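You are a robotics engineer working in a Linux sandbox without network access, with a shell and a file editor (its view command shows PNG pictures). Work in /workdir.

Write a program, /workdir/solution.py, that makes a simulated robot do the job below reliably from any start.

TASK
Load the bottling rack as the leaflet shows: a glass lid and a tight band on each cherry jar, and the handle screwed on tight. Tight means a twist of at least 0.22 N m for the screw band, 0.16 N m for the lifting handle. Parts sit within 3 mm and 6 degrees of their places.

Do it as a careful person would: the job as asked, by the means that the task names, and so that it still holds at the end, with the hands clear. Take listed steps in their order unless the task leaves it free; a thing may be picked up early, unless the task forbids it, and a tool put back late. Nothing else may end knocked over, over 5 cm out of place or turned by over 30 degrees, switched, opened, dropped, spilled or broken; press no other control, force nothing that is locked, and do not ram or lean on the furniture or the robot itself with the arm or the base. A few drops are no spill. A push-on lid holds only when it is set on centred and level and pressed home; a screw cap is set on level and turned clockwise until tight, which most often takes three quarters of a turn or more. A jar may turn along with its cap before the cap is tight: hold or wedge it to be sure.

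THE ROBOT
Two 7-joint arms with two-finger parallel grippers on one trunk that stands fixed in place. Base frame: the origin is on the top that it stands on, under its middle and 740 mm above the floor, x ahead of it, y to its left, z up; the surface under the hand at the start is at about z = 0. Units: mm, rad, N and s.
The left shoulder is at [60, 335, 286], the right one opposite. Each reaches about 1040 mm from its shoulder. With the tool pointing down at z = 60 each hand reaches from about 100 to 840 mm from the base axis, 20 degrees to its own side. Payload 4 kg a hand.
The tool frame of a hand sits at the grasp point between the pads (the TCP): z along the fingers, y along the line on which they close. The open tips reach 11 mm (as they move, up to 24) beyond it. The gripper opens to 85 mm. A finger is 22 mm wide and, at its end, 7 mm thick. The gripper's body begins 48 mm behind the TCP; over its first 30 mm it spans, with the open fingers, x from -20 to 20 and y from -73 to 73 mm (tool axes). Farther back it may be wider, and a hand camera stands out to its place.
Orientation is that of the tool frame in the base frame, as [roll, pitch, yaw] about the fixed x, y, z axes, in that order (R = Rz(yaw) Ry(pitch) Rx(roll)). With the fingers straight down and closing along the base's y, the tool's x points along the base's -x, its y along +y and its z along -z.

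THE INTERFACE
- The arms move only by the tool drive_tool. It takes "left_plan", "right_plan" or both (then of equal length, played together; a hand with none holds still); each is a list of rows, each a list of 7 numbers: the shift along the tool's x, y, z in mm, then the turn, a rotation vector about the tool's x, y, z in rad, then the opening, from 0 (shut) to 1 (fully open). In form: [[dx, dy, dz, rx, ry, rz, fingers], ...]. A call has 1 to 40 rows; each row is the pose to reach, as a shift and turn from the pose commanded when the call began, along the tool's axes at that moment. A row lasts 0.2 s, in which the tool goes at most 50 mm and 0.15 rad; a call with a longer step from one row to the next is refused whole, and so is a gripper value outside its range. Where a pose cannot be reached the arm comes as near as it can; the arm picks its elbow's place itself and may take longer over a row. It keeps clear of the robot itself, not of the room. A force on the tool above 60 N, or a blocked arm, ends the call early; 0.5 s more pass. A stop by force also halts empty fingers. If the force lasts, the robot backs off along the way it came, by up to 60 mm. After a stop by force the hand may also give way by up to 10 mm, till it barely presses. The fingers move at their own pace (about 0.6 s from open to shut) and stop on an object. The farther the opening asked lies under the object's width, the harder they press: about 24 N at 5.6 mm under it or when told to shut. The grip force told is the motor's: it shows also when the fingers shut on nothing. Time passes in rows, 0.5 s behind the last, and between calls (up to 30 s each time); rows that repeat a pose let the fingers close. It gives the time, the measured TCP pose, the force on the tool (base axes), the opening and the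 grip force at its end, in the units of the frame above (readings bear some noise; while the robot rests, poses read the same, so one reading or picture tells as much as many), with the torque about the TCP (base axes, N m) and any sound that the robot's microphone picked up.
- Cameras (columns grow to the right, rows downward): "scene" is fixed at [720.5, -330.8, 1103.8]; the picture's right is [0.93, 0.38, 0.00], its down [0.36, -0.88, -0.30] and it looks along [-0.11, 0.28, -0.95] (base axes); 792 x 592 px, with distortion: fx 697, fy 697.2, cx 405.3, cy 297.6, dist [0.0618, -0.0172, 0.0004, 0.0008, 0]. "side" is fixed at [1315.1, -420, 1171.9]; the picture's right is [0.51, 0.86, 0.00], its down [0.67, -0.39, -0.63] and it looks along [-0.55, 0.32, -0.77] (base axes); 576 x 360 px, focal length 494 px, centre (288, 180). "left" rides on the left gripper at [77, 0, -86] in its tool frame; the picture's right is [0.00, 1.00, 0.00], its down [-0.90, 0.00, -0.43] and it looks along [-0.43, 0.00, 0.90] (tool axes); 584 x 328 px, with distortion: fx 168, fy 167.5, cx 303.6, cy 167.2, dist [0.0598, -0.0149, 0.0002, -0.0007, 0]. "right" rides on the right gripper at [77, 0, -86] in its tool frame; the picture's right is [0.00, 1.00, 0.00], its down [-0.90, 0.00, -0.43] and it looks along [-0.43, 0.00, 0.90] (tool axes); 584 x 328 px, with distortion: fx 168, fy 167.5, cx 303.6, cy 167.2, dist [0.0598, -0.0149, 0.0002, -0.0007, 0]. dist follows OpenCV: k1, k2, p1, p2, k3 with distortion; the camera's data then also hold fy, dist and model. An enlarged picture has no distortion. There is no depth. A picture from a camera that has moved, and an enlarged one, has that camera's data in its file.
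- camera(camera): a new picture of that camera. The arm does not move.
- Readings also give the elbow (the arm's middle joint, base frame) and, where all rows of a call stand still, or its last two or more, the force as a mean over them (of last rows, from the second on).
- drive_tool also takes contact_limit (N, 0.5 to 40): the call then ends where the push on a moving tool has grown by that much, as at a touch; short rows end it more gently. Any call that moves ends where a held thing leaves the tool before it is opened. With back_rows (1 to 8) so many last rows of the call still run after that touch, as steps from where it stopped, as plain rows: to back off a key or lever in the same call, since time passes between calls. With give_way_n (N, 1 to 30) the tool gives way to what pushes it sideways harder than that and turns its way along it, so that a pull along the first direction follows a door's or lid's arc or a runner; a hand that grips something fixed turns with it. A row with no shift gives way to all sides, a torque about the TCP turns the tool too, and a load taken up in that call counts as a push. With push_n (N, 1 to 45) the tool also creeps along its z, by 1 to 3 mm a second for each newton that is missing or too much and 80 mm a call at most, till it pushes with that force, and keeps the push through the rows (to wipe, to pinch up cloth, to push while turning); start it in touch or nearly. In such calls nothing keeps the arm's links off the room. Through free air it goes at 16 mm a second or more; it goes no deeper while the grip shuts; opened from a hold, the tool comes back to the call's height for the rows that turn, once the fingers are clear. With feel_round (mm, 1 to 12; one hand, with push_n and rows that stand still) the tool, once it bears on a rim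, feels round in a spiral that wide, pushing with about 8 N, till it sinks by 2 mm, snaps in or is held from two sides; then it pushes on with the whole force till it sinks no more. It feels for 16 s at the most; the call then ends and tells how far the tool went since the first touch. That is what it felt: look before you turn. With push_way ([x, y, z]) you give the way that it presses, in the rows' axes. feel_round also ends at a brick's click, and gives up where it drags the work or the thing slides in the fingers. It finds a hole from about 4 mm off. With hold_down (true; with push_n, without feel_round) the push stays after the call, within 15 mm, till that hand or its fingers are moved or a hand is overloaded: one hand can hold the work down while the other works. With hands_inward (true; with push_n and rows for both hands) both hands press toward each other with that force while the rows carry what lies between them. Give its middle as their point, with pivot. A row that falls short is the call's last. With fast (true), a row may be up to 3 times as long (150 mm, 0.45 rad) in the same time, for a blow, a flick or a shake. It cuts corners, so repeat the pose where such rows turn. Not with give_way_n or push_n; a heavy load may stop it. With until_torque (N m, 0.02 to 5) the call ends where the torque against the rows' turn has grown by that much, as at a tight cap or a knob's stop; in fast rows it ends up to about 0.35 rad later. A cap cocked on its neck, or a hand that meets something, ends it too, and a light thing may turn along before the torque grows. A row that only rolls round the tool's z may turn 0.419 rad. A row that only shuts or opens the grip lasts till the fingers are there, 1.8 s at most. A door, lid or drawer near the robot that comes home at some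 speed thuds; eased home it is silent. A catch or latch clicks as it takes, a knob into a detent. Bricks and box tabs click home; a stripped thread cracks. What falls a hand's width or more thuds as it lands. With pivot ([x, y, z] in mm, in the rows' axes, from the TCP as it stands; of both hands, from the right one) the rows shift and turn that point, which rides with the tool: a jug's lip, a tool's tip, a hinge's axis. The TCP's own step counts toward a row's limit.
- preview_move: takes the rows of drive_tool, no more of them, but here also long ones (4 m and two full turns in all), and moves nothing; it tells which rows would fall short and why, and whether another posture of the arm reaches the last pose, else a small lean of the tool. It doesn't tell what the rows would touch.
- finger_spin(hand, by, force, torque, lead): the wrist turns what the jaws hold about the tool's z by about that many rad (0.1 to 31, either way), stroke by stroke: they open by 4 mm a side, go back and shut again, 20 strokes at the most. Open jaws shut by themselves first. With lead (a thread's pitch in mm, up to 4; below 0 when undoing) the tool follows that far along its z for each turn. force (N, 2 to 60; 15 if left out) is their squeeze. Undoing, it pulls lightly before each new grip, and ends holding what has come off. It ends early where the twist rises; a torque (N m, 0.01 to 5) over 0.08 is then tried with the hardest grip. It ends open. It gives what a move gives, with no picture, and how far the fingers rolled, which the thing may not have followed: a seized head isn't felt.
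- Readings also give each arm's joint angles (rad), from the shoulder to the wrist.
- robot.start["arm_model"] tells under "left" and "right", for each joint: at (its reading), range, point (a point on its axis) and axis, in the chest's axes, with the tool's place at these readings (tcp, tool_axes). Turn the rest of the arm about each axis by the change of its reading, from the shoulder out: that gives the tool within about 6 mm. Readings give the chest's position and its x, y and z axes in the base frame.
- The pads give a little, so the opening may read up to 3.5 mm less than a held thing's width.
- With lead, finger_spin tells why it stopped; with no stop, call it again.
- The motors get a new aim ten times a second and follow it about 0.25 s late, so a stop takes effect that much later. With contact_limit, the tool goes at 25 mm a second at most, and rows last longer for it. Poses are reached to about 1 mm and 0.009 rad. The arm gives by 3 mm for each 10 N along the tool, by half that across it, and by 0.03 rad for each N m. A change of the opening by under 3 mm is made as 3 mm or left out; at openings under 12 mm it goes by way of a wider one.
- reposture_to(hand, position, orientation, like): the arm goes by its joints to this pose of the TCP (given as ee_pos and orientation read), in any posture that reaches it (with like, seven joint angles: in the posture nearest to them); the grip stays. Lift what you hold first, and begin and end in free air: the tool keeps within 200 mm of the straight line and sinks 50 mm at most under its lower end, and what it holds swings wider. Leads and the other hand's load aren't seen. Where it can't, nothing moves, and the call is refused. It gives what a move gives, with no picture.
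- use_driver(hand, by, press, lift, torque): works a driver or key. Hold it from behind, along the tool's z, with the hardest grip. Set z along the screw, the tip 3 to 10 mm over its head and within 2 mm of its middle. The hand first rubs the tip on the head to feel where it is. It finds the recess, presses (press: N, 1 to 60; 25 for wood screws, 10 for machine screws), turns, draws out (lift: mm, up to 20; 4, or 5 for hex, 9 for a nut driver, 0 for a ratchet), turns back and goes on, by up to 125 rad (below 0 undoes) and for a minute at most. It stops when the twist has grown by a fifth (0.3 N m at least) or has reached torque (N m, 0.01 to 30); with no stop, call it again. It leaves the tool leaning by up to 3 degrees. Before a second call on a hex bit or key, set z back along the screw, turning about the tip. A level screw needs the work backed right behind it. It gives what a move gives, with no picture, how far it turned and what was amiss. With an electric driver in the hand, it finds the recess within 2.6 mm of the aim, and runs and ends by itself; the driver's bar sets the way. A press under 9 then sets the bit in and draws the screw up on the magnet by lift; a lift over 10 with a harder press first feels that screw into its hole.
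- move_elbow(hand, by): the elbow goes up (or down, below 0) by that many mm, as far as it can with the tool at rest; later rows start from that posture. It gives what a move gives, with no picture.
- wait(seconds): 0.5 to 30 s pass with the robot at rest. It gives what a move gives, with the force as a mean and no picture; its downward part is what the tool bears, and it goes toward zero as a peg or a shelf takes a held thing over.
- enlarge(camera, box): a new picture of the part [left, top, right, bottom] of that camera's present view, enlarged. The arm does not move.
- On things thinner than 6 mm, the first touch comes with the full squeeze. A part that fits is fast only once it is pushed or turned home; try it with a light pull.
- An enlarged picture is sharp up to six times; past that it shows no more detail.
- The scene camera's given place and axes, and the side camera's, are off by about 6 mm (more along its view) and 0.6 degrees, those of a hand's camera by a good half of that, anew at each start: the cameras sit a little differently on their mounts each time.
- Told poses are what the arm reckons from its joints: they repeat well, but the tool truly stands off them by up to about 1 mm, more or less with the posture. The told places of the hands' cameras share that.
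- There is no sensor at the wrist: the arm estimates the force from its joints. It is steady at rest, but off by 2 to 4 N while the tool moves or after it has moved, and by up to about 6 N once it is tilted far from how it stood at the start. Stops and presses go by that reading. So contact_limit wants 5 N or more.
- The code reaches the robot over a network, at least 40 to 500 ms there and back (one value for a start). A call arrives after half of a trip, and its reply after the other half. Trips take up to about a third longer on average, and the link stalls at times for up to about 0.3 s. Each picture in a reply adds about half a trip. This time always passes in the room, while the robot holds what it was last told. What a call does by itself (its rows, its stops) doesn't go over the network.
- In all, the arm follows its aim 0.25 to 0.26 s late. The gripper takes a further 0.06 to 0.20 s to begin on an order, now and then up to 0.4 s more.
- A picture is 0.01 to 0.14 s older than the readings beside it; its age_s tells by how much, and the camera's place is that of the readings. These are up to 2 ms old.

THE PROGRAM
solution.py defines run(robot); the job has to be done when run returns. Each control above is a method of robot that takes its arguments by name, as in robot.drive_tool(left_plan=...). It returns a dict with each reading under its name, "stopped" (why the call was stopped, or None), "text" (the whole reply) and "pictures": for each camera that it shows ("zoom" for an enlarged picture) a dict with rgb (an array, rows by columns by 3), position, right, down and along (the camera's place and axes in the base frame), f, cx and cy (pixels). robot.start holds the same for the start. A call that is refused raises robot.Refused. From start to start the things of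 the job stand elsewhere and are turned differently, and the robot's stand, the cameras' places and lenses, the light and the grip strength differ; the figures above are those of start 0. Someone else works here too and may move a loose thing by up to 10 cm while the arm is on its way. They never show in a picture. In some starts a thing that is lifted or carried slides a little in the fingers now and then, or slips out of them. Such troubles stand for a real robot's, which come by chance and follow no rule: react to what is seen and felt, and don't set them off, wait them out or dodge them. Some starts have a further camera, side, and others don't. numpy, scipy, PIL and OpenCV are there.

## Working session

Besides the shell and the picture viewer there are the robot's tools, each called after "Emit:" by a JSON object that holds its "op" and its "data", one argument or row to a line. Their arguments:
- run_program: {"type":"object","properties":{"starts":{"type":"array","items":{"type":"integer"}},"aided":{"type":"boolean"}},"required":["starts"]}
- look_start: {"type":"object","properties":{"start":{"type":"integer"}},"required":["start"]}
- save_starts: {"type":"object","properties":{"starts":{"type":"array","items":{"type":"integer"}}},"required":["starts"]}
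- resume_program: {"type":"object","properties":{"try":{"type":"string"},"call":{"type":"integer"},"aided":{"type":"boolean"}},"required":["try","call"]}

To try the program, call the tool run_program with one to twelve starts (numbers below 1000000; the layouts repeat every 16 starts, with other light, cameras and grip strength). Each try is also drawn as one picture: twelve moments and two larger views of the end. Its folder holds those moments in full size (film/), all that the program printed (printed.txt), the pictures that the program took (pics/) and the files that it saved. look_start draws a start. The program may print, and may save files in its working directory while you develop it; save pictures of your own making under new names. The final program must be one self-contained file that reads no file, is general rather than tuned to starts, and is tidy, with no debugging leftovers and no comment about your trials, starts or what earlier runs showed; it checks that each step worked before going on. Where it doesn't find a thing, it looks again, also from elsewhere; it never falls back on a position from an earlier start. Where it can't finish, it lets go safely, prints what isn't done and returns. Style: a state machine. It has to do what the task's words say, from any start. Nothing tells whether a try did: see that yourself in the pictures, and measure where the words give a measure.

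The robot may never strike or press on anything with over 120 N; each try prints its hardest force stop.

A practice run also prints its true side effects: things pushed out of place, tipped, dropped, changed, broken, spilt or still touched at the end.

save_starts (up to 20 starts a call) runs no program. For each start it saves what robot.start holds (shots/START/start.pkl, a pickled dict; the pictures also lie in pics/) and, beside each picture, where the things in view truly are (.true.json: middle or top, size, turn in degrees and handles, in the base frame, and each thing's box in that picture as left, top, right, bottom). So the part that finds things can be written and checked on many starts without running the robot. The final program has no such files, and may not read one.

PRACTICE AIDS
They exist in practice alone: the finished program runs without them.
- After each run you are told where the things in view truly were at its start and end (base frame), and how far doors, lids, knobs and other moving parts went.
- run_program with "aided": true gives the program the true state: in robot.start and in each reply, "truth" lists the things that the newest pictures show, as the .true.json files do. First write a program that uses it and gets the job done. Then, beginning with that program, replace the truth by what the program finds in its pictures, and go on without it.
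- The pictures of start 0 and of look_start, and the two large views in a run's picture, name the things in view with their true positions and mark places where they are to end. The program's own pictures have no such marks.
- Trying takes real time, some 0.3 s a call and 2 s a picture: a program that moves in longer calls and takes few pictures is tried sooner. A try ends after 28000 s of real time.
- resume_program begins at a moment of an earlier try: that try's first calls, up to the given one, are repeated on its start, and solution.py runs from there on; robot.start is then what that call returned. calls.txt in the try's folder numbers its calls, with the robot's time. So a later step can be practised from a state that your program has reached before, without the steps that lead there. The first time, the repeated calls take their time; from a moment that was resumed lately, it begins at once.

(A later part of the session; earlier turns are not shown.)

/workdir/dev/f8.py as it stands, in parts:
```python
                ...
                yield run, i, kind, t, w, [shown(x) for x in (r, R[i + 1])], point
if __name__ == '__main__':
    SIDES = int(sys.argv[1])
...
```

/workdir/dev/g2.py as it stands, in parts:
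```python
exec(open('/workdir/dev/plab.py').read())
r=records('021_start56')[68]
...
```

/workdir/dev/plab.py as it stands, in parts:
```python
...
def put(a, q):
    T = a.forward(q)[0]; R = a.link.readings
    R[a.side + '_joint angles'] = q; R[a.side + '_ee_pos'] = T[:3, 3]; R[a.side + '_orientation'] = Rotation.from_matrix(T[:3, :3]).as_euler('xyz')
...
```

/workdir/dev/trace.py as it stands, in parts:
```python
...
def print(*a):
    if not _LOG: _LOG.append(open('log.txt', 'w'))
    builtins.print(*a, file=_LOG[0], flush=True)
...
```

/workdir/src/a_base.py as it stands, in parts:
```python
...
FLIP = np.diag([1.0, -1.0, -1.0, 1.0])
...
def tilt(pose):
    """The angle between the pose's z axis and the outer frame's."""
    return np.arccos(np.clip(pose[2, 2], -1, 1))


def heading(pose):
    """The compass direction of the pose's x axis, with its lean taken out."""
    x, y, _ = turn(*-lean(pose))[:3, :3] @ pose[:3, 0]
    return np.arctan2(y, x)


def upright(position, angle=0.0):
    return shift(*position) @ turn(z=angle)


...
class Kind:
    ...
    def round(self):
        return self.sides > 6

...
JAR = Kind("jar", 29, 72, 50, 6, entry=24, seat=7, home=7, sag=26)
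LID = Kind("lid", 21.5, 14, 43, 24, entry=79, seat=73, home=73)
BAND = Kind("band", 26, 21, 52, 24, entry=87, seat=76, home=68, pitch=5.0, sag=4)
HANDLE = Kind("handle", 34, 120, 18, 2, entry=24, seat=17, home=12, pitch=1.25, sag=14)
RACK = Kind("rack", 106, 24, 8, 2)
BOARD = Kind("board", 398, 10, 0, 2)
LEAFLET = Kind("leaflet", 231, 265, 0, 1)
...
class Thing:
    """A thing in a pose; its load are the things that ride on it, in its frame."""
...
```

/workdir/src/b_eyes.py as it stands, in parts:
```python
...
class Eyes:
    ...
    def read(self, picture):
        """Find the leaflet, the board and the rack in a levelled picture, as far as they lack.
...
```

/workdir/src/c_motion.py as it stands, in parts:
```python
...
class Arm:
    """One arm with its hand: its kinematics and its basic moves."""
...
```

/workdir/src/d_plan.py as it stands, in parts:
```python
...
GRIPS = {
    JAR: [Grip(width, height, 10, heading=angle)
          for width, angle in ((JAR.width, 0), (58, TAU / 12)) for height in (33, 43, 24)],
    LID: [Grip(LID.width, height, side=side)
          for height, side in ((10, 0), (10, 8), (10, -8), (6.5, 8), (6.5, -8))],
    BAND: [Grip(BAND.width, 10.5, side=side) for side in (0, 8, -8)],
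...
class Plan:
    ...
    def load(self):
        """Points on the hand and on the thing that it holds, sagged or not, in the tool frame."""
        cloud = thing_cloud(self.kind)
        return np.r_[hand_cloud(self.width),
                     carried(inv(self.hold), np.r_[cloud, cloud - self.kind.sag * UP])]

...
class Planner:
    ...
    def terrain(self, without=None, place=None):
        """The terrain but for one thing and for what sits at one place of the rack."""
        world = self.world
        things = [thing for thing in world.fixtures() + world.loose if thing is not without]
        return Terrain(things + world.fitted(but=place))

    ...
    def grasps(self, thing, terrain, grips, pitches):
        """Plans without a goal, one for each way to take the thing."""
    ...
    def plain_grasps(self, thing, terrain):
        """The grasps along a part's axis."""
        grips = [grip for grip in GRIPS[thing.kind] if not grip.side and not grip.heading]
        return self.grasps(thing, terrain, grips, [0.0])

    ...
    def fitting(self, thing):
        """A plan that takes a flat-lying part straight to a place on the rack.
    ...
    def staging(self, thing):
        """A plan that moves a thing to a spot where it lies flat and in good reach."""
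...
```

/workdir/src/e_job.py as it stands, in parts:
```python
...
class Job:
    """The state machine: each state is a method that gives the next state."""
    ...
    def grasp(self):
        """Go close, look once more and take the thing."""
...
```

View /workdir/runs/030_start208/film.png

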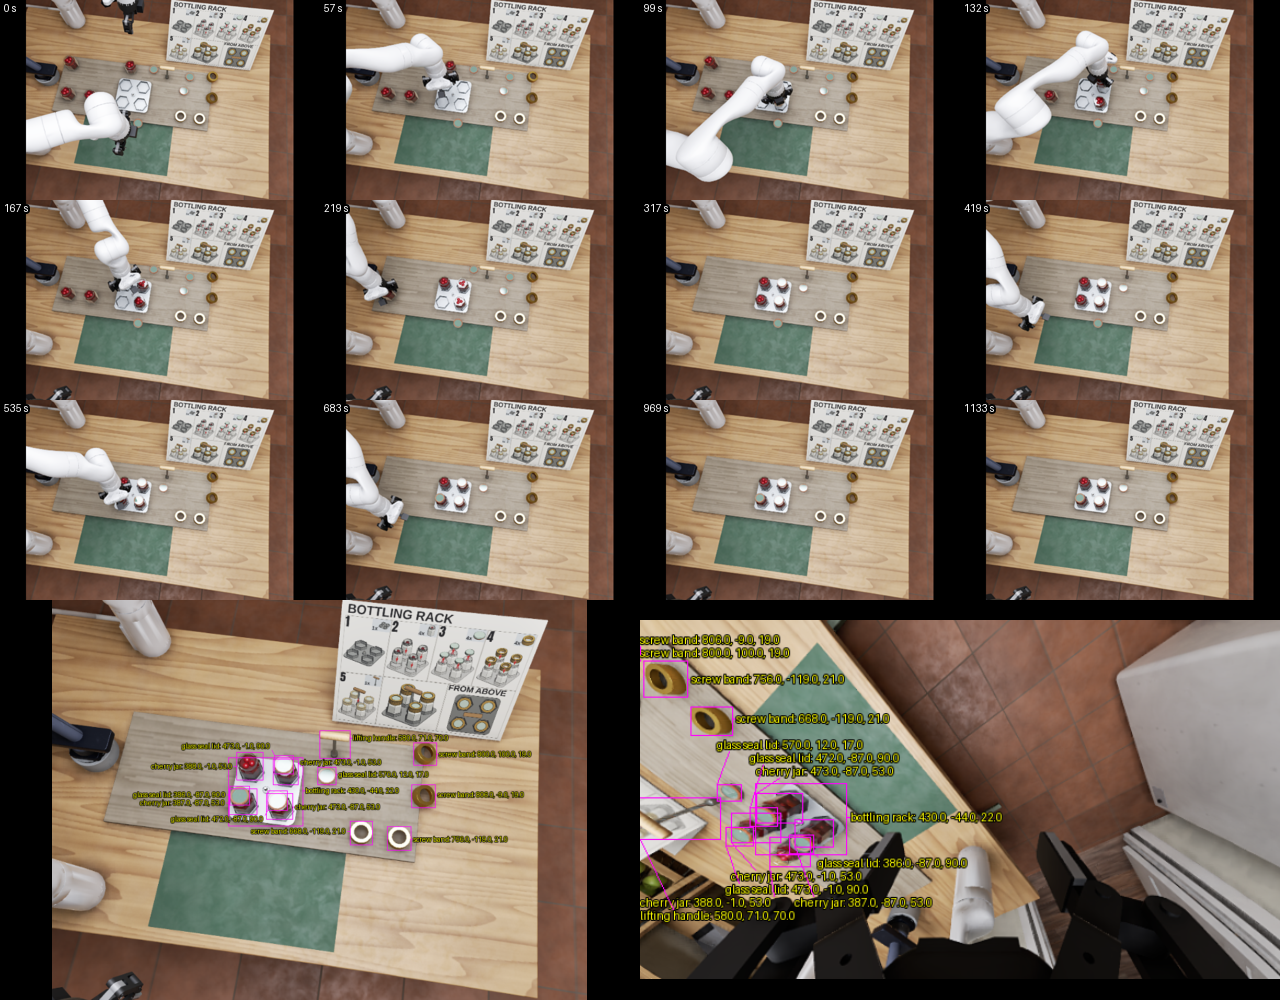

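```bash
cd /workdir && cat dev/plab.py; cat dev/lab.py | head -50; sed -n 100,273p src/a_base.py; tail -75 runs/030_start208/calls.txt | awk '{printf "%s:%s ", $2, substr($4,1,3)}'
```

```text
"""Planner experiments on recorded situations."""
exec(open('/workdir/dev/lab.py').read())
import types
for _f in ('src/d_plan.py', 'src/e_job.py'): exec(compile(open('/workdir/' + _f).read(), _f, 'exec'))
class _Refused(Exception): pass
def job_at(r, joints=None):
    st = pickle.load(open('/workdir/shots/0/start.pkl', 'rb'))
    job = Job(types.SimpleNamespace(start=st, Refused=_Refused))
    w = believed(r); job.world.__dict__.update(w.__dict__)
    for a in job.arms:
        put(a, (joints or r.get('joints') or {}).get(a.side, Arm.REST)); a.can_follow = lambda path: True
        a.move = lambda path, a=a, **k: put(a, a.follow(a.joints, path))
        a.resting = norm(a.pose[:3, 3] - a.rest[:3, 3]) < 30
    return job
def put(a, q):
    T = a.forward(q)[0]; R = a.link.readings
    R[a.side + '_joint angles'] = q; R[a.side + '_ee_pos'] = T[:3, 3]; R[a.side + '_orientation'] = Rotation.from_matrix(T[:3, :3]).as_euler('xyz')
def why(a, joints, path):
    for goal in in_steps(a.forward(joints)[0], path, 50):
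        q = a.follow(joints, [goal])
        if q is None: return 'fails at %s from q %s' % (goal[:3, 3].round(), joints.round(2))
        joints = q
    return 'ok q %s' % joints.round(1)
"""Loads the program's parts and the recorded data, for experiments."""
import sys, time, pickle; sys.path.insert(0, '/workdir/dev')
import os
for _f in ('src/a_base.py', 'src/c_motion.py', 'src/b_vision.py', 'src/b_find.py', 'src/b_eyes.py'):
    if os.path.exists('/workdir/' + _f): exec(compile(open('/workdir/' + _f).read(), _f, 'exec'))
_t = open('/workdir/dev/truth_eyes.py').read(); exec(_t[:_t.index('class Eyes')])
from data import *
from mont import mont
np.set_printoptions(suppress=True, linewidth=200, precision=2)
def start_truth(run):
    s = int(run.split('start')[1]) % 16
    import json
    t = json.load(open(f'/workdir/shots/{s}/pics/000_scene.true.json'))
    return true_things(t if isinstance(t, list) else t['things'])
def draw(p, sightings, zoom=1, box=None):
    im = cv2.resize(p.rgb[:, :, ::-1].clip(0, 255).astype(np.uint8), None, fx=zoom, fy=zoom, interpolation=cv2.INTER_CUBIC)
    allp = []
    for s in sightings:
        if not len(s.lines): continue
        px, w = p.lines(carried(s.thing.pose, s.lines)); c = s.misfit(1.0)[1]; allp.append(px)
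        for u, k in zip(px, c):
            cv2.circle(im, (int(((u.real + .5) * zoom - .5) * 16), int(((u.imag + .5) * zoom - .5) * 16)), 14, (0, 255, 0) if k > .4 else (255, 0, 255), -1, cv2.LINE_AA, 4)
    if box and allp:
        a = np.concatenate(allp) * zoom; c = complex(a.real.min() + a.real.max(), a.imag.min() + a.imag.max()) / 2; h = max(np.ptp(a.real), np.ptp(a.imag)) * .65
        M = np.array([[box / 2 / h, 0, box / 2 - c.real * box / 2 / h], [0, box / 2 / h, box / 2 - c.imag * box / 2 / h]])
        im = cv2.warpAffine(im, M, (box, box))
    return im
def label(im, text):
    cv2.putText(im, text, (3, 13), 0, .45, (0, 0, 0), 3); cv2.putText(im, text, (3, 13), 0, .45, (255, 255, 255), 1); return im
def twist(P): return np.r_[P[:3, 3], np.degrees(rotation_vector(P))]
KINDS = {k.name: k for k in (JAR, LID, BAND, HANDLE, RACK)}
def screens(tool, width): return [planes(carried(tool, corners(*b)), 1.0) for b in hand_boxes(width)[:6]]
def true_near(r, kind, pose):
    return min((t for t in true_things(r['truth']) if t.kind is kind), key=lambda t: norm(t.pose[:3, 3] - pose[:3, 3]))
def close_looks(kind, tags=('look', 'held', 'placed'), runs=RUNS, fallen=False):
    cal = pickle.load(open('/tmp/cal.pkl', 'rb'))
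    for run in runs:
        start_truth(run)
        for i, r in enumerate(records(run)):
            if r['tag'] in tags and r.get('kind') == kind.name and (run.endswith('11') and i > 17) == fallen:
                g = r['guess'] if 'guess' in r else [t for t in true_things(r['truth']) if t.kind is RACK][0].pose @ shift(*PLACES[r['place']], kind.home)
                t = true_near(r, kind, g)
                if kind in (LID, BAND): t.pose = t.pose @ turn(z=heading(g) - heading(t.pose))
                yield r, Picture.of(pic(r), r['tool'], Mount(cal[run, r['cam']][0]), screens(r['tool'], r['width'])), t

def fitted_true(r):
    T = true_things(r['truth']); rack = [t for t in T if t.kind is RACK][0]
    return [Thing(KINDS[k], rack.pose @ shift(*PLACES[i], KINDS[k].home)) for i, st in enumerate(r['stacks']) for k in st]
def true_world(run):
    w = World()


# ------------------------------------------------------------------------------- things

@dataclass(frozen=True)
class Kind:
    name: str
    radius: float      # of the footprint
    height: float
    width: float       # between the pads
    sides: int         # the number of headings from which it is grasped
    entry: float = 0   # height of its foot over the rack's foot where it first meets its seat,
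    seat: float = 0    # where it is set on,
    home: float = 0    # and where it ends
    pitch: float = 0   # of its thread
    sag: float = 0     # how far it may slide down between the pads and still be held

    @property
    def round(self):
        return self.sides > 6

    @property
    def count(self):
        return len(POCKETS) if self in LAYERS else 1


JAR = Kind("jar", 29, 72, 50, 6, entry=24, seat=7, home=7, sag=26)
LID = Kind("lid", 21.5, 14, 43, 24, entry=79, seat=73, home=73)
BAND = Kind("band", 26, 21, 52, 24, entry=87, seat=76, home=68, pitch=5.0, sag=4)
HANDLE = Kind("handle", 34, 120, 18, 2, entry=24, seat=17, home=12, pitch=1.25, sag=14)
RACK = Kind("rack", 106, 24, 8, 2)
BOARD = Kind("board", 398, 10, 0, 2)
LEAFLET = Kind("leaflet", 231, 265, 0, 1)

FLAT = np.radians(3.5)
TOPPLED = np.radians(40)
LAYERS = (JAR, LID, BAND)
PARTS = LAYERS + (HANDLE,)
POCKETS = ((43, 43), (-43, 43), (-43, -43), (43, -43))
STUD = len(POCKETS)
PLACES = POCKETS + ((0, 0),)
BOARD_HALF = np.array([370.0, 145.0])
RACK_FEET = corners((-70, 70), (-70, 70), (0,))
LEAFLET_HALF = np.array([210.0, 96.5])
LEAFLET_SLOPE = np.array([0.0, 153.0, LEAFLET.height])


@dataclass(eq=False)
class Thing:
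    """A thing in a pose; its load are the things that ride on it, in its frame."""
    kind: Kind
    pose: np.ndarray
    load: tuple = None

    def solids(self):
        """Convex point sets that enclose the thing."""
        return [carried(self.pose, points) for points in outline(self.kind)]


def middle(kind, pose):
    return carried(pose, (0, 0, kind.height / 2))


@lru_cache(None)
def outline(kind):
    if kind is HANDLE:
        return [corners((-34, 34), (-9, 9), (102, 120)), np.r_[ring(9, 0), ring(9, 102)]]
    if kind is BOARD:
        return [corners(*np.outer(BOARD_HALF, (-1, 1)), (0, kind.height))]
    if kind is LEAFLET:
        length, depth = LEAFLET_HALF + 5
        return [corners((-length, length), (share * LEAFLET_SLOPE[1] - depth, depth),
                        (0, kind.height * (share + 0.04))) for share in np.arange(0, 1, 0.04)]
    if kind is RACK:
        parts = [corners((-80, 80), (-80, 80), (0, 7)), ring(9, 12), ring(4, 24)]
        for x, y in POCKETS:
            rims = np.stack([ring(29.5, 23, 6), ring(33.5, 23, 6)], 1) + (x, y, 0)
            parts += [np.r_[rims[k - 1], rims[k]] for k in range(6)]
        return parts
    if kind is JAR:
        return [np.r_[ring(29, 0, 6), ring(29, 55, 6)], np.r_[ring(20, 55), ring(20, 72)]]
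    return [np.r_[ring(kind.radius, 0), ring(kind.radius, kind.height)]]


@dataclass
class World:
    """What is believed to be where."""
    board: Thing = None
    leaflet: Thing = None
    rack: Thing = None
    loose: list = field(default_factory=list)
    stacks: list = field(default_factory=lambda: [[] for _ in PLACES])
    slack: int = None   # the place of a band or handle that is set on but not yet tight

    def seat(self, place, height):
        return self.rack.pose @ shift(*PLACES[place], height)

    def load(self):
        """The things that are on the rack, where they belong in its frame."""
        return tuple(Thing(kind, shift(*PLACES[place], kind.home))
                     for place, stack in enumerate(self.stacks) for kind in stack)

    def fitted(self, but=None):
        """The things that are on the rack, but for those at one place."""
        return [Thing(kind, self.seat(place, kind.home))
                for place, stack in enumerate(self.stacks) if place != but for kind in stack]

    def fixtures(self):
        return [thing for thing in (self.board, self.leaflet, self.rack) if thing]

    def things(self):
        return self.fixtures() + self.loose + self.fitted()

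    def missing(self, kind):
        """How many parts of a kind are neither on the rack nor known to lie about."""
        known = [thing.kind for thing in self.loose + list(self.load())].count(kind)
        return max(kind.count - known, 0)

    @property
    def lacks_parts(self):
        return any(map(self.missing, PARTS))

    def has_room(self, kind, pose):
        """Whether a part in a pose would lie neither in a jar nor in another of its kind."""
        for other in self.loose + self.fitted():
            offset = carried(inv(other.pose), middle(kind, pose)) - UP * other.kind.height / 2
            if (other.kind is JAR and norm(offset[:2]) < 22 and -45 < offset[2] < 33
                    or other.kind is kind and norm(offset) < 0.85 * min(kind.height, kind.width)):
                return False
        return True

    def inside_board(self, points):
        """How far points lie inside the board's edge; below 0 outside."""
        return (BOARD_HALF - np.abs(carried(inv(self.board.pose), points)[..., :2])).min(axis=-1)

    def inside_rack(self, points):
        return 80 - np.abs(carried(inv(self.rack.pose), points)[..., :2]).max(axis=-1)

    def is_in_range(self, point):
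        """Whether a point lies near the board and ahead of the robot's trunk."""
        return self.inside_board(point) > -300 and point[0] > 50

    def ground(self, points, margin=0.0):
        """The height of the table or the board, taken as wider by a margin."""
        return BOARD.height * (self.inside_board(points) > -margin)

    def is_flat(self, rack):
        """Whether a rack in a pose has all its feet on the board, or lies wholly beside it."""
        margin = 0 if tilt(rack) < np.radians(2) else 15
        return (self.inside_board(carried(rack, RACK_FEET)).min() > margin
                or self.inside_board(carried(rack, RACK_FEET * 8 / 7)).max() < -margin)

    def settled(self, rack, leaning):
        """The pose of a rack, brought down on the ground."""
        feet = carried(rack, RACK_FEET)
        if leaning:
            return shift(z=(self.ground(feet) - feet[:, 2]).max()) @ rack
        return upright((*rack[:2, 3], self.ground(rack[:3, 3])), heading(rack))

    def places_for(self, kind):
        """The places of the rack that are ready for a kind of part."""
        if kind is HANDLE:
            return [] if self.stacks[STUD] else [STUD]
        return [place for place in range(STUD) if len(self.stacks[place]) == LAYERS.index(kind)]

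    def put(self, kind, place):
        """Note a part as set on at a place of the rack."""
        self.stacks[place].append(kind)
        if kind.pitch:
            self.slack = place

    def next_kind(self):
        """The kind of part that the leaflet asks for next."""
        return next((kind for kind in PARTS if self.places_for(kind)), None)
826.9:enl 827.2:pre 832.3:dri 832.4:enl 857.8:pre 862.9:dri 863.0:enl 863.4:pre 868.4:dri 868.6:enl 883.4:pre 889.7:dri 889.9:enl 890.2:pre 896.2:dri 896.3:enl 910.3:pre 916.5:dri 916.7:enl 917.0:pre 922.9:dri 923.0:enl 937.3:pre 943.5:dri 945.4:rep 946.9:enl 947.1:enl 947.4:enl 947.7:enl 947.9:enl 948.2:enl 948.5:enl 948.7:enl 949.0:enl 968.7:pre 974.1:dri 974.3:enl 974.6:pre 980.5:dri 980.7:enl 990.1:pre 996.3:dri 996.5:enl 996.8:pre 1002.3:dri 1002.4:enl 1010.6:pre 1015.7:dri 1016.0:pre 1021.8:dri 1023.6:dri 1023.8:enl 1024.1:pre 1030.0:dri 1030.3:enl 1044.3:pre 1049.0:dri 1049.2:enl 1049.5:pre 1054.5:dri 1054.7:enl 1080.0:pre 1086.3:dri 1086.5:enl 1086.8:pre 1092.6:dri 1092.8:enl 1100.8:pre 1107.1:dri 1107.3:enl 1107.5:pre 1113.4:dri 1113.6:enl 1126.6:pre 1133.0:dri 
```

```bash
cd /workdir && cat > dev/h1.py <<'E'
exec(open('/workdir/dev/plab.py').read())
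def scene(lid=(570,12), extra=()):
    st = pickle.load(open('/workdir/shots/0/start.pkl', 'rb'))
    job = Job(types.SimpleNamespace(start=st, Refused=_Refused)); w = job.world
    w.board = Thing(BOARD, upright((430,-24,0))); w.rack = Thing(RACK, upright((430,-44,10))); w.leaflet = Thing(LEAFLET, upright((773,260,0)))
    w.stacks = [[JAR, LID], [JAR], [JAR, LID], [JAR, LID], []]
    w.loose = [Thing(LID, upright((*lid,10))), Thing(HANDLE, upright((580,71,10)))] + [Thing(BAND, upright((x,y,10))) for x,y in ((668,-119),(800,100),(806,-9),(756,-119))]
    for a in job.arms:
        put(a, Arm.REST); a.can_follow = lambda path: True; a.resting = True
    return job
if __name__ == '__main__':
    job = scene(); P = job.planner; lid = job.world.loose[0]
    t=time.time(); print(P.fitting(lid), time.time()-t)
    T = P.terrain(lid)
    print('plain', [(p.arm.side, round(p.cost,1), round(np.degrees(heading(p.grasp)))) for p in P.plain_grasps(lid, T)])
    g = P.grasps(lid, T, GRIPS[LID], np.radians(range(-50, 51, 10)))
    print('all', [(p.arm.side, round(p.cost,1), round(np.degrees(heading(p.grasp))), round(np.degrees(tilt(p.grasp@FLIP)))) for p in g])
    t=time.time(); p = P.staging(lid); print(p and (p.cost, p.goal[:3,3]), time.time()-t)
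E
OMP_NUM_THREADS=1 python3 dev/h1.py; cat src/b_eyes.py
```

```text
None 0.06881213188171387
plain []
all [('right', np.float64(3.2), -60, 20), ('right', np.float64(3.5), -135, 10), ('left', np.float64(4.3), -75, 10), ('left', np.float64(4.3), 45, 20), ('right', np.float64(4.7), -90, 10), ('right', np.float64(4.8), 45, 20), ('right', np.float64(4.8), 120, 20), ('left', np.float64(4.9), -135, 10), ('left', np.float64(5.9), 105, 20), ('right', np.float64(6.1), 90, 20), ('right', np.float64(6.2), -60, 40), ('right', np.float64(6.7), 105, 40), ('left', np.float64(7.6), 90, 0), ('right', np.float64(7.6), -90, 30), ('right', np.float64(8.2), 90, 0), ('left', np.float64(8.7), -105, 10), ('left', np.float64(9.0), -45, 10), ('right', np.float64(9.2), -90, 50), ('right', np.float64(9.5), 135, 40), ('left', np.float64(9.8), 135, 10)]
(np.float64(4.765434361038403), array([565., -24.,  10.])) 2.879732131958008


# ------------------------------------------------------------------------------- cameras

def told_pose(data):
    axes = np.column_stack([data[axis] for axis in ("right", "down", "along")])
    return shift(*data["position"]) @ turn(*rotation_vector(axes))


class Camera:
    """The scene camera, or the one that rides on an arm."""

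    def __init__(self, link, arms, arm=None):
        self.link, self.arms, self.arm = link, arms, arm
        self.name = arm.side if arm else "scene"
        self.lens = link.robot.start["pictures"][self.name]
        self.size = np.array(self.lens["rgb"].shape[1::-1])
        self.mount = Mount(inv(self.carrier) @ told_pose(self.lens))
        self.calibrated = False

    @property
    def carrier(self):
        return self.arm.pose if self.arm else shift()

    def screens(self):
        """The parts of the robot that may be in the way."""
        solids = [solid for arm in self.arms if arm is not self.arm for solid in arm.solids()]
        solids.append(np.r_[ring(50, 0, 8), ring(50, 330, 8)])
        if self.arm:
            boxes = hand_boxes(self.arm.width)[:6]
            solids += [carried(self.arm.pose, corners(*box)) for box in boxes]
        return [planes(solid, 1.0) for solid in solids]

    def enlarged(self, centre, share):
        """A picture of a share of the view round a pixel."""
        half = self.size * np.clip(share, 1 / 6, 1) / 2
        centre = np.clip(centre, half, self.size - half)
        box = np.rint(np.r_[centre - half, centre + half]).astype(int).tolist()
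        data = self.link.call("enlarge", camera=self.name, box=box)["pictures"]["zoom"]
        return Picture.of(data, self.carrier, self.mount, self.screens())

    def close_up(self, point, radius):
        """A picture of what lies within a radius of a point."""
        local = carried(inv(self.carrier @ self.mount.pose), point)
        ray, lens = local[:2] / max(local[2], 1), self.lens
        bend = np.polyval([*lens.get("dist", (0, 0))[1::-1], 1], min(ray @ ray, 2.5))
        return self.enlarged(lens["f"] * bend * ray + (lens["cx"], lens["cy"]),
                             2 * radius * lens["f"] / max(local[2], 1) / self.size[1])

    def overview(self):
        """A sharp, levelled picture of the whole view."""
        return Picture.levelled([self.enlarged(self.size * spot, 0.38)
                                 for spot in itertools.product((0, 0.5, 1), repeat=2)], 2 / 3)


class Eyes:
    """Takes pictures and keeps the belief about the world up to date."""

    def __init__(self, link, arms, world):
        self.world, self.finder = world, Finder(world)
        self.scene = Camera(link, arms)
        self.cameras = {arm: Camera(link, arms, arm) for arm in arms}
        self.overview = self.first_overview = None
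        self.rack_seen = False
        self.lost = []      # parts that are no longer where they were last believed to be

    @property
    def sees_all(self):
        return self.rack_seen and self.world.leaflet and not self.world.lacks_parts

    def lose(self, thing):
        if thing in self.world.loose:
            self.world.loose.remove(thing)
            self.lost.append(thing)

    def lose_top(self, place):
        kind = self.world.stacks[place].pop()
        self.lost.append(Thing(kind, self.world.seat(place, kind.home)))
        if self.world.slack == place:
            self.world.slack = None

    def survey(self):
        """Find the things with the scene camera, or see whether they are still in their places."""
        world, known = self.world, self.world.rack is not None
        self.overview, self.rack_seen = self.scene.overview(), False
        if not self.scene.calibrated:
            self.first_overview = self.overview
        self.read(self.overview)
        if self.rack_seen and known:
            picture = self.screened(self.overview)
            for thing in list(world.loose):
                if self.finder.near(picture, thing, 4)[0] < 0.8 * SURE[thing.kind]:
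                    self.lose(thing)
            for place, stack in enumerate(world.stacks):
                if stack == [JAR, LID] and self.finder.is_open(picture, place):
                    self.lose_top(place)

    def scan(self, arm):
        """A levelled picture of all that a hand's camera shows."""
        picture = self.cameras[arm].overview()
        self.read(picture)
        return picture

    def screened(self, picture):
        return picture.behind([self.world.leaflet] if self.world.leaflet else [])

    def read(self, picture):
        """Find the leaflet, the board and the rack in a levelled picture, as far as they lack.

        Once the rack is known, the parts round it are taken from the scene camera's overview."""
        world, known = self.world, self.world.rack is not None

        def sure(kind, score, pose):
            return Thing(kind, pose) if score > SURE[kind] else None

        if not world.leaflet:
            world.leaflet = sure(LEAFLET, *find_leaflet(picture.reduced(3).blanked()))
        picture = self.screened(picture)
        if not world.board:
            world.board = sure(BOARD, *find_board(picture.reduced(3).blanked()))
        if world.board and not self.rack_seen:
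            rack = sure(RACK, *self.finder.rack(picture))
            if rack:
                world.rack, self.rack_seen = rack, True
        if world.rack and not known:
            self.finder.add_parts(self.screened(self.overview))

    def end_search(self):
        """Take the scene camera's word for what still lacks, and forget the losses made good."""
        if self.lost:
            self.finder.add_parts(self.screened(self.overview))
        self.lost = [thing for thing in self.lost if self.world.missing(thing.kind)]

    def clues(self, picture, kind):
        """Points near which a lacking part may lie, the likeliest first."""
        world, view = self.world, self.screened(picture)
        lost = [thing.pose for thing in self.lost[::-1] if thing.kind is kind]
        clues = [(score, middle(kind, pose))
                 for score, pose in self.finder.sightings(view, kind, fallen=bool(lost))]
        if lost and picture is self.overview:
            news = novelties(view.behind(world.loose + world.fitted()), self.first_overview)
            clues += [(SURE[kind] + 0.2, point) for point in news
                      if point[2] < 50 or world.inside_rack(point) > 0]
            clues += [(0 if kind is JAR else SURE[kind] + 0.1,
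                       pose[:3, 3] + UP * min(kind.height / 2, 30))
                      for pose in lost + [world.seat(STUD, 15)]]
        else:
            clues = [clue for clue in clues if clue[0] > 0.75 * SURE[kind]]
        return [point for _, point in spread(clues, lambda clue: -clue[0], 8,
                                             lambda a, b: norm(a[1] - b[1]) < 22)]

    def examine(self, arm, kind, point, views):
        """Look for a part that may lie anyhow near a point, or sit on the rack.

        Gives whether there were the two views that this takes."""
        world, radius = self.world, extent(Thing(kind, shift())) + SCATTER[kind]
        pictures = [self.cameras[arm].close_up(point, radius) for _ in itertools.islice(views, 2)]
        if len(pictures) < 2:
            return False
        score, pose = self.finder.fallen(pictures, kind, point)
        homes = [] if score < 0.8 * SURE_ANYHOW[kind] or tilt(pose) > 0.1 else [
            place for place in world.places_for(kind)
            if norm((world.seat(place, (kind.home + kind.seat) / 2) - pose)[:3, 3]) < 6]
        if homes and (kind.pitch or self.seated(arm, kind, homes[0]) is not None):
            world.put(kind, homes[0])
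        elif score > SURE_ANYHOW[kind]:
            world.loose.append(Thing(kind, pose))
        return True

    def view(self, arm, point, radius, without=None):
        """A close-up with the things round about for screens, but for one."""
        things = [thing for thing in self.world.things() if thing is not without]
        return self.cameras[arm].close_up(point, radius).behind(
            thing for thing in things if apart(thing.pose, shift(*point)) < thing.kind.radius + 150)

    def calibrate(self, arm, views):
        """Fit the hand's camera and the rack to pictures from several views of the rack."""
        world, camera = self.world, self.cameras[arm]
        pictures = [camera.close_up(middle(RACK, world.rack.pose), 120).behind(world.loose)
                    for _ in views]
        if len(pictures) < 2:
            raise Setback(f"the {arm.side} arm gets no good views of the rack")
        rack, mount = Thing(RACK, world.rack.pose, world.load()), camera.mount.pose
        if self.finder.rack_and_mount(pictures, rack) < 0.7:
            camera.mount.pose = mount
            raise Setback(f"the {arm.side} hand's camera doesn't find the rack")
        camera.calibrated = True
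        if not self.scene.calibrated:
            self.align_scene(rack)
        world.rack.pose = rack.pose

    def align_scene(self, rack):
        """Correct the scene camera by where the rack truly is, and read its overview again."""
        world, picture = self.world, self.overview
        told, offset = picture.pose, shift(*(rack.pose - world.rack.pose)[:2, 3])
        picture.mount.pose = inv(picture.carrier) @ offset @ told
        world.board.pose = offset @ world.board.pose
        small = picture.behind(world.things()).reduced(2)
        for reach in (8, 2):
            adjust([Sighting(picture.behind(world.loose), rack),
                    Sighting(replace(small, rgb=greyness(small.rgb)), world.board)],
                   [Freedom(picture.mount, (3, 3, 10, 0.003, 0.003, 0.007)),
                    Freedom(world.board, LEVEL)], reach)
        self.scene.mount.pose = picture.pose @ inv(told) @ self.scene.mount.pose
        self.scene.calibrated = True
        if world.leaflet:
            world.leaflet.pose = offset @ world.leaflet.pose
        for thing in world.loose:
            thing.pose = offset @ thing.pose
            score, pose = self.finder.near(picture, thing, 6)
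            if score > SURE[thing.kind]:
                thing.pose = pose

    def look_at(self, arm, thing, reach):
        """Correct the pose of a thing before the hand; it keeps the side that it turns to it."""
        kind = thing.kind
        picture = self.view(arm, middle(kind, thing.pose), extent(thing) + reach / 2, without=thing)
        score, pose = self.finder.near(picture, thing, reach)
        if score < (0.8 if tilt(pose) < TOPPLED else 0.55) * SURE[kind]:
            raise Setback(f"the {kind.name} is not where it was")
        thing.pose = turned_like(kind, pose, thing.pose)

    def look_in_hand(self, arm, kind, hold):
        """The tool's pose in the frame of the thing that it holds, or None."""
        expected = arm.pose @ inv(hold)
        picture = self.cameras[arm].close_up(carried(expected, (0, 0, 0.55 * kind.height)),
                                             extent(Thing(kind, expected)) - 6)
        score, pose = find_in_hand(picture, kind, arm.pose, hold)
        return inv(turned_like(kind, pose, expected)) @ arm.pose if score > 0.25 else None

    def look_at_seat(self, arm, held, place):
        """Where the held part is to be set on: in the rack, or on the jar as it stands there."""
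        world, kind = self.world, held.kind
        picture = self.cameras[arm].close_up(world.seat(place, 0.7 * kind.seat)[:3, 3], 100)
        picture = picture.behind([held])
        rack = Thing(RACK, world.rack.pose, world.load())
        _, rack.pose = slid_over(picture, rack, grid(9, 1.5), 1.2)
        match, pose = fitted([picture], rack, (3, 3, 0.01, 0.0001, 0.0001, 0.05), shift(), 2)
        if match < 0.55:
            raise Setback("the rack is not where it was")
        world.rack.pose = pose
        if kind not in (LID, BAND):
            return world.seat(place, kind.seat)
        jar = Thing(JAR, world.seat(place, JAR.home), tuple(
            Thing(part, shift(z=part.home - JAR.home)) for part in world.stacks[place][1:]))
        match, pose = fitted([picture.behind(world.fitted(but=place))], jar,
                             (0.5, 0.5, 0.01, 0.0001, 0.0001, 0.02), shift(), 1.5)
        if match < 0.25:
            while world.stacks[place]:
                self.lose_top(place)
            raise Setback("the jar is not in its pocket")
        return pose @ shift(z=kind.seat - JAR.home)

    def seated(self, arm, kind, place, play=3.5):
        """The pose of a part that sits squarely at a place of the rack, or None."""
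        home = self.world.seat(place, kind.home)
        picture = self.cameras[arm].close_up(middle(kind, home), 75)
        score, pose = self.finder.seated(picture, kind, place)
        error = inv(home) @ pose
        sits = score > SURE[kind] + 0.1 and norm(error[:3, 3]) < play and tilt(error) < 0.1
        return pose if sits else None
```

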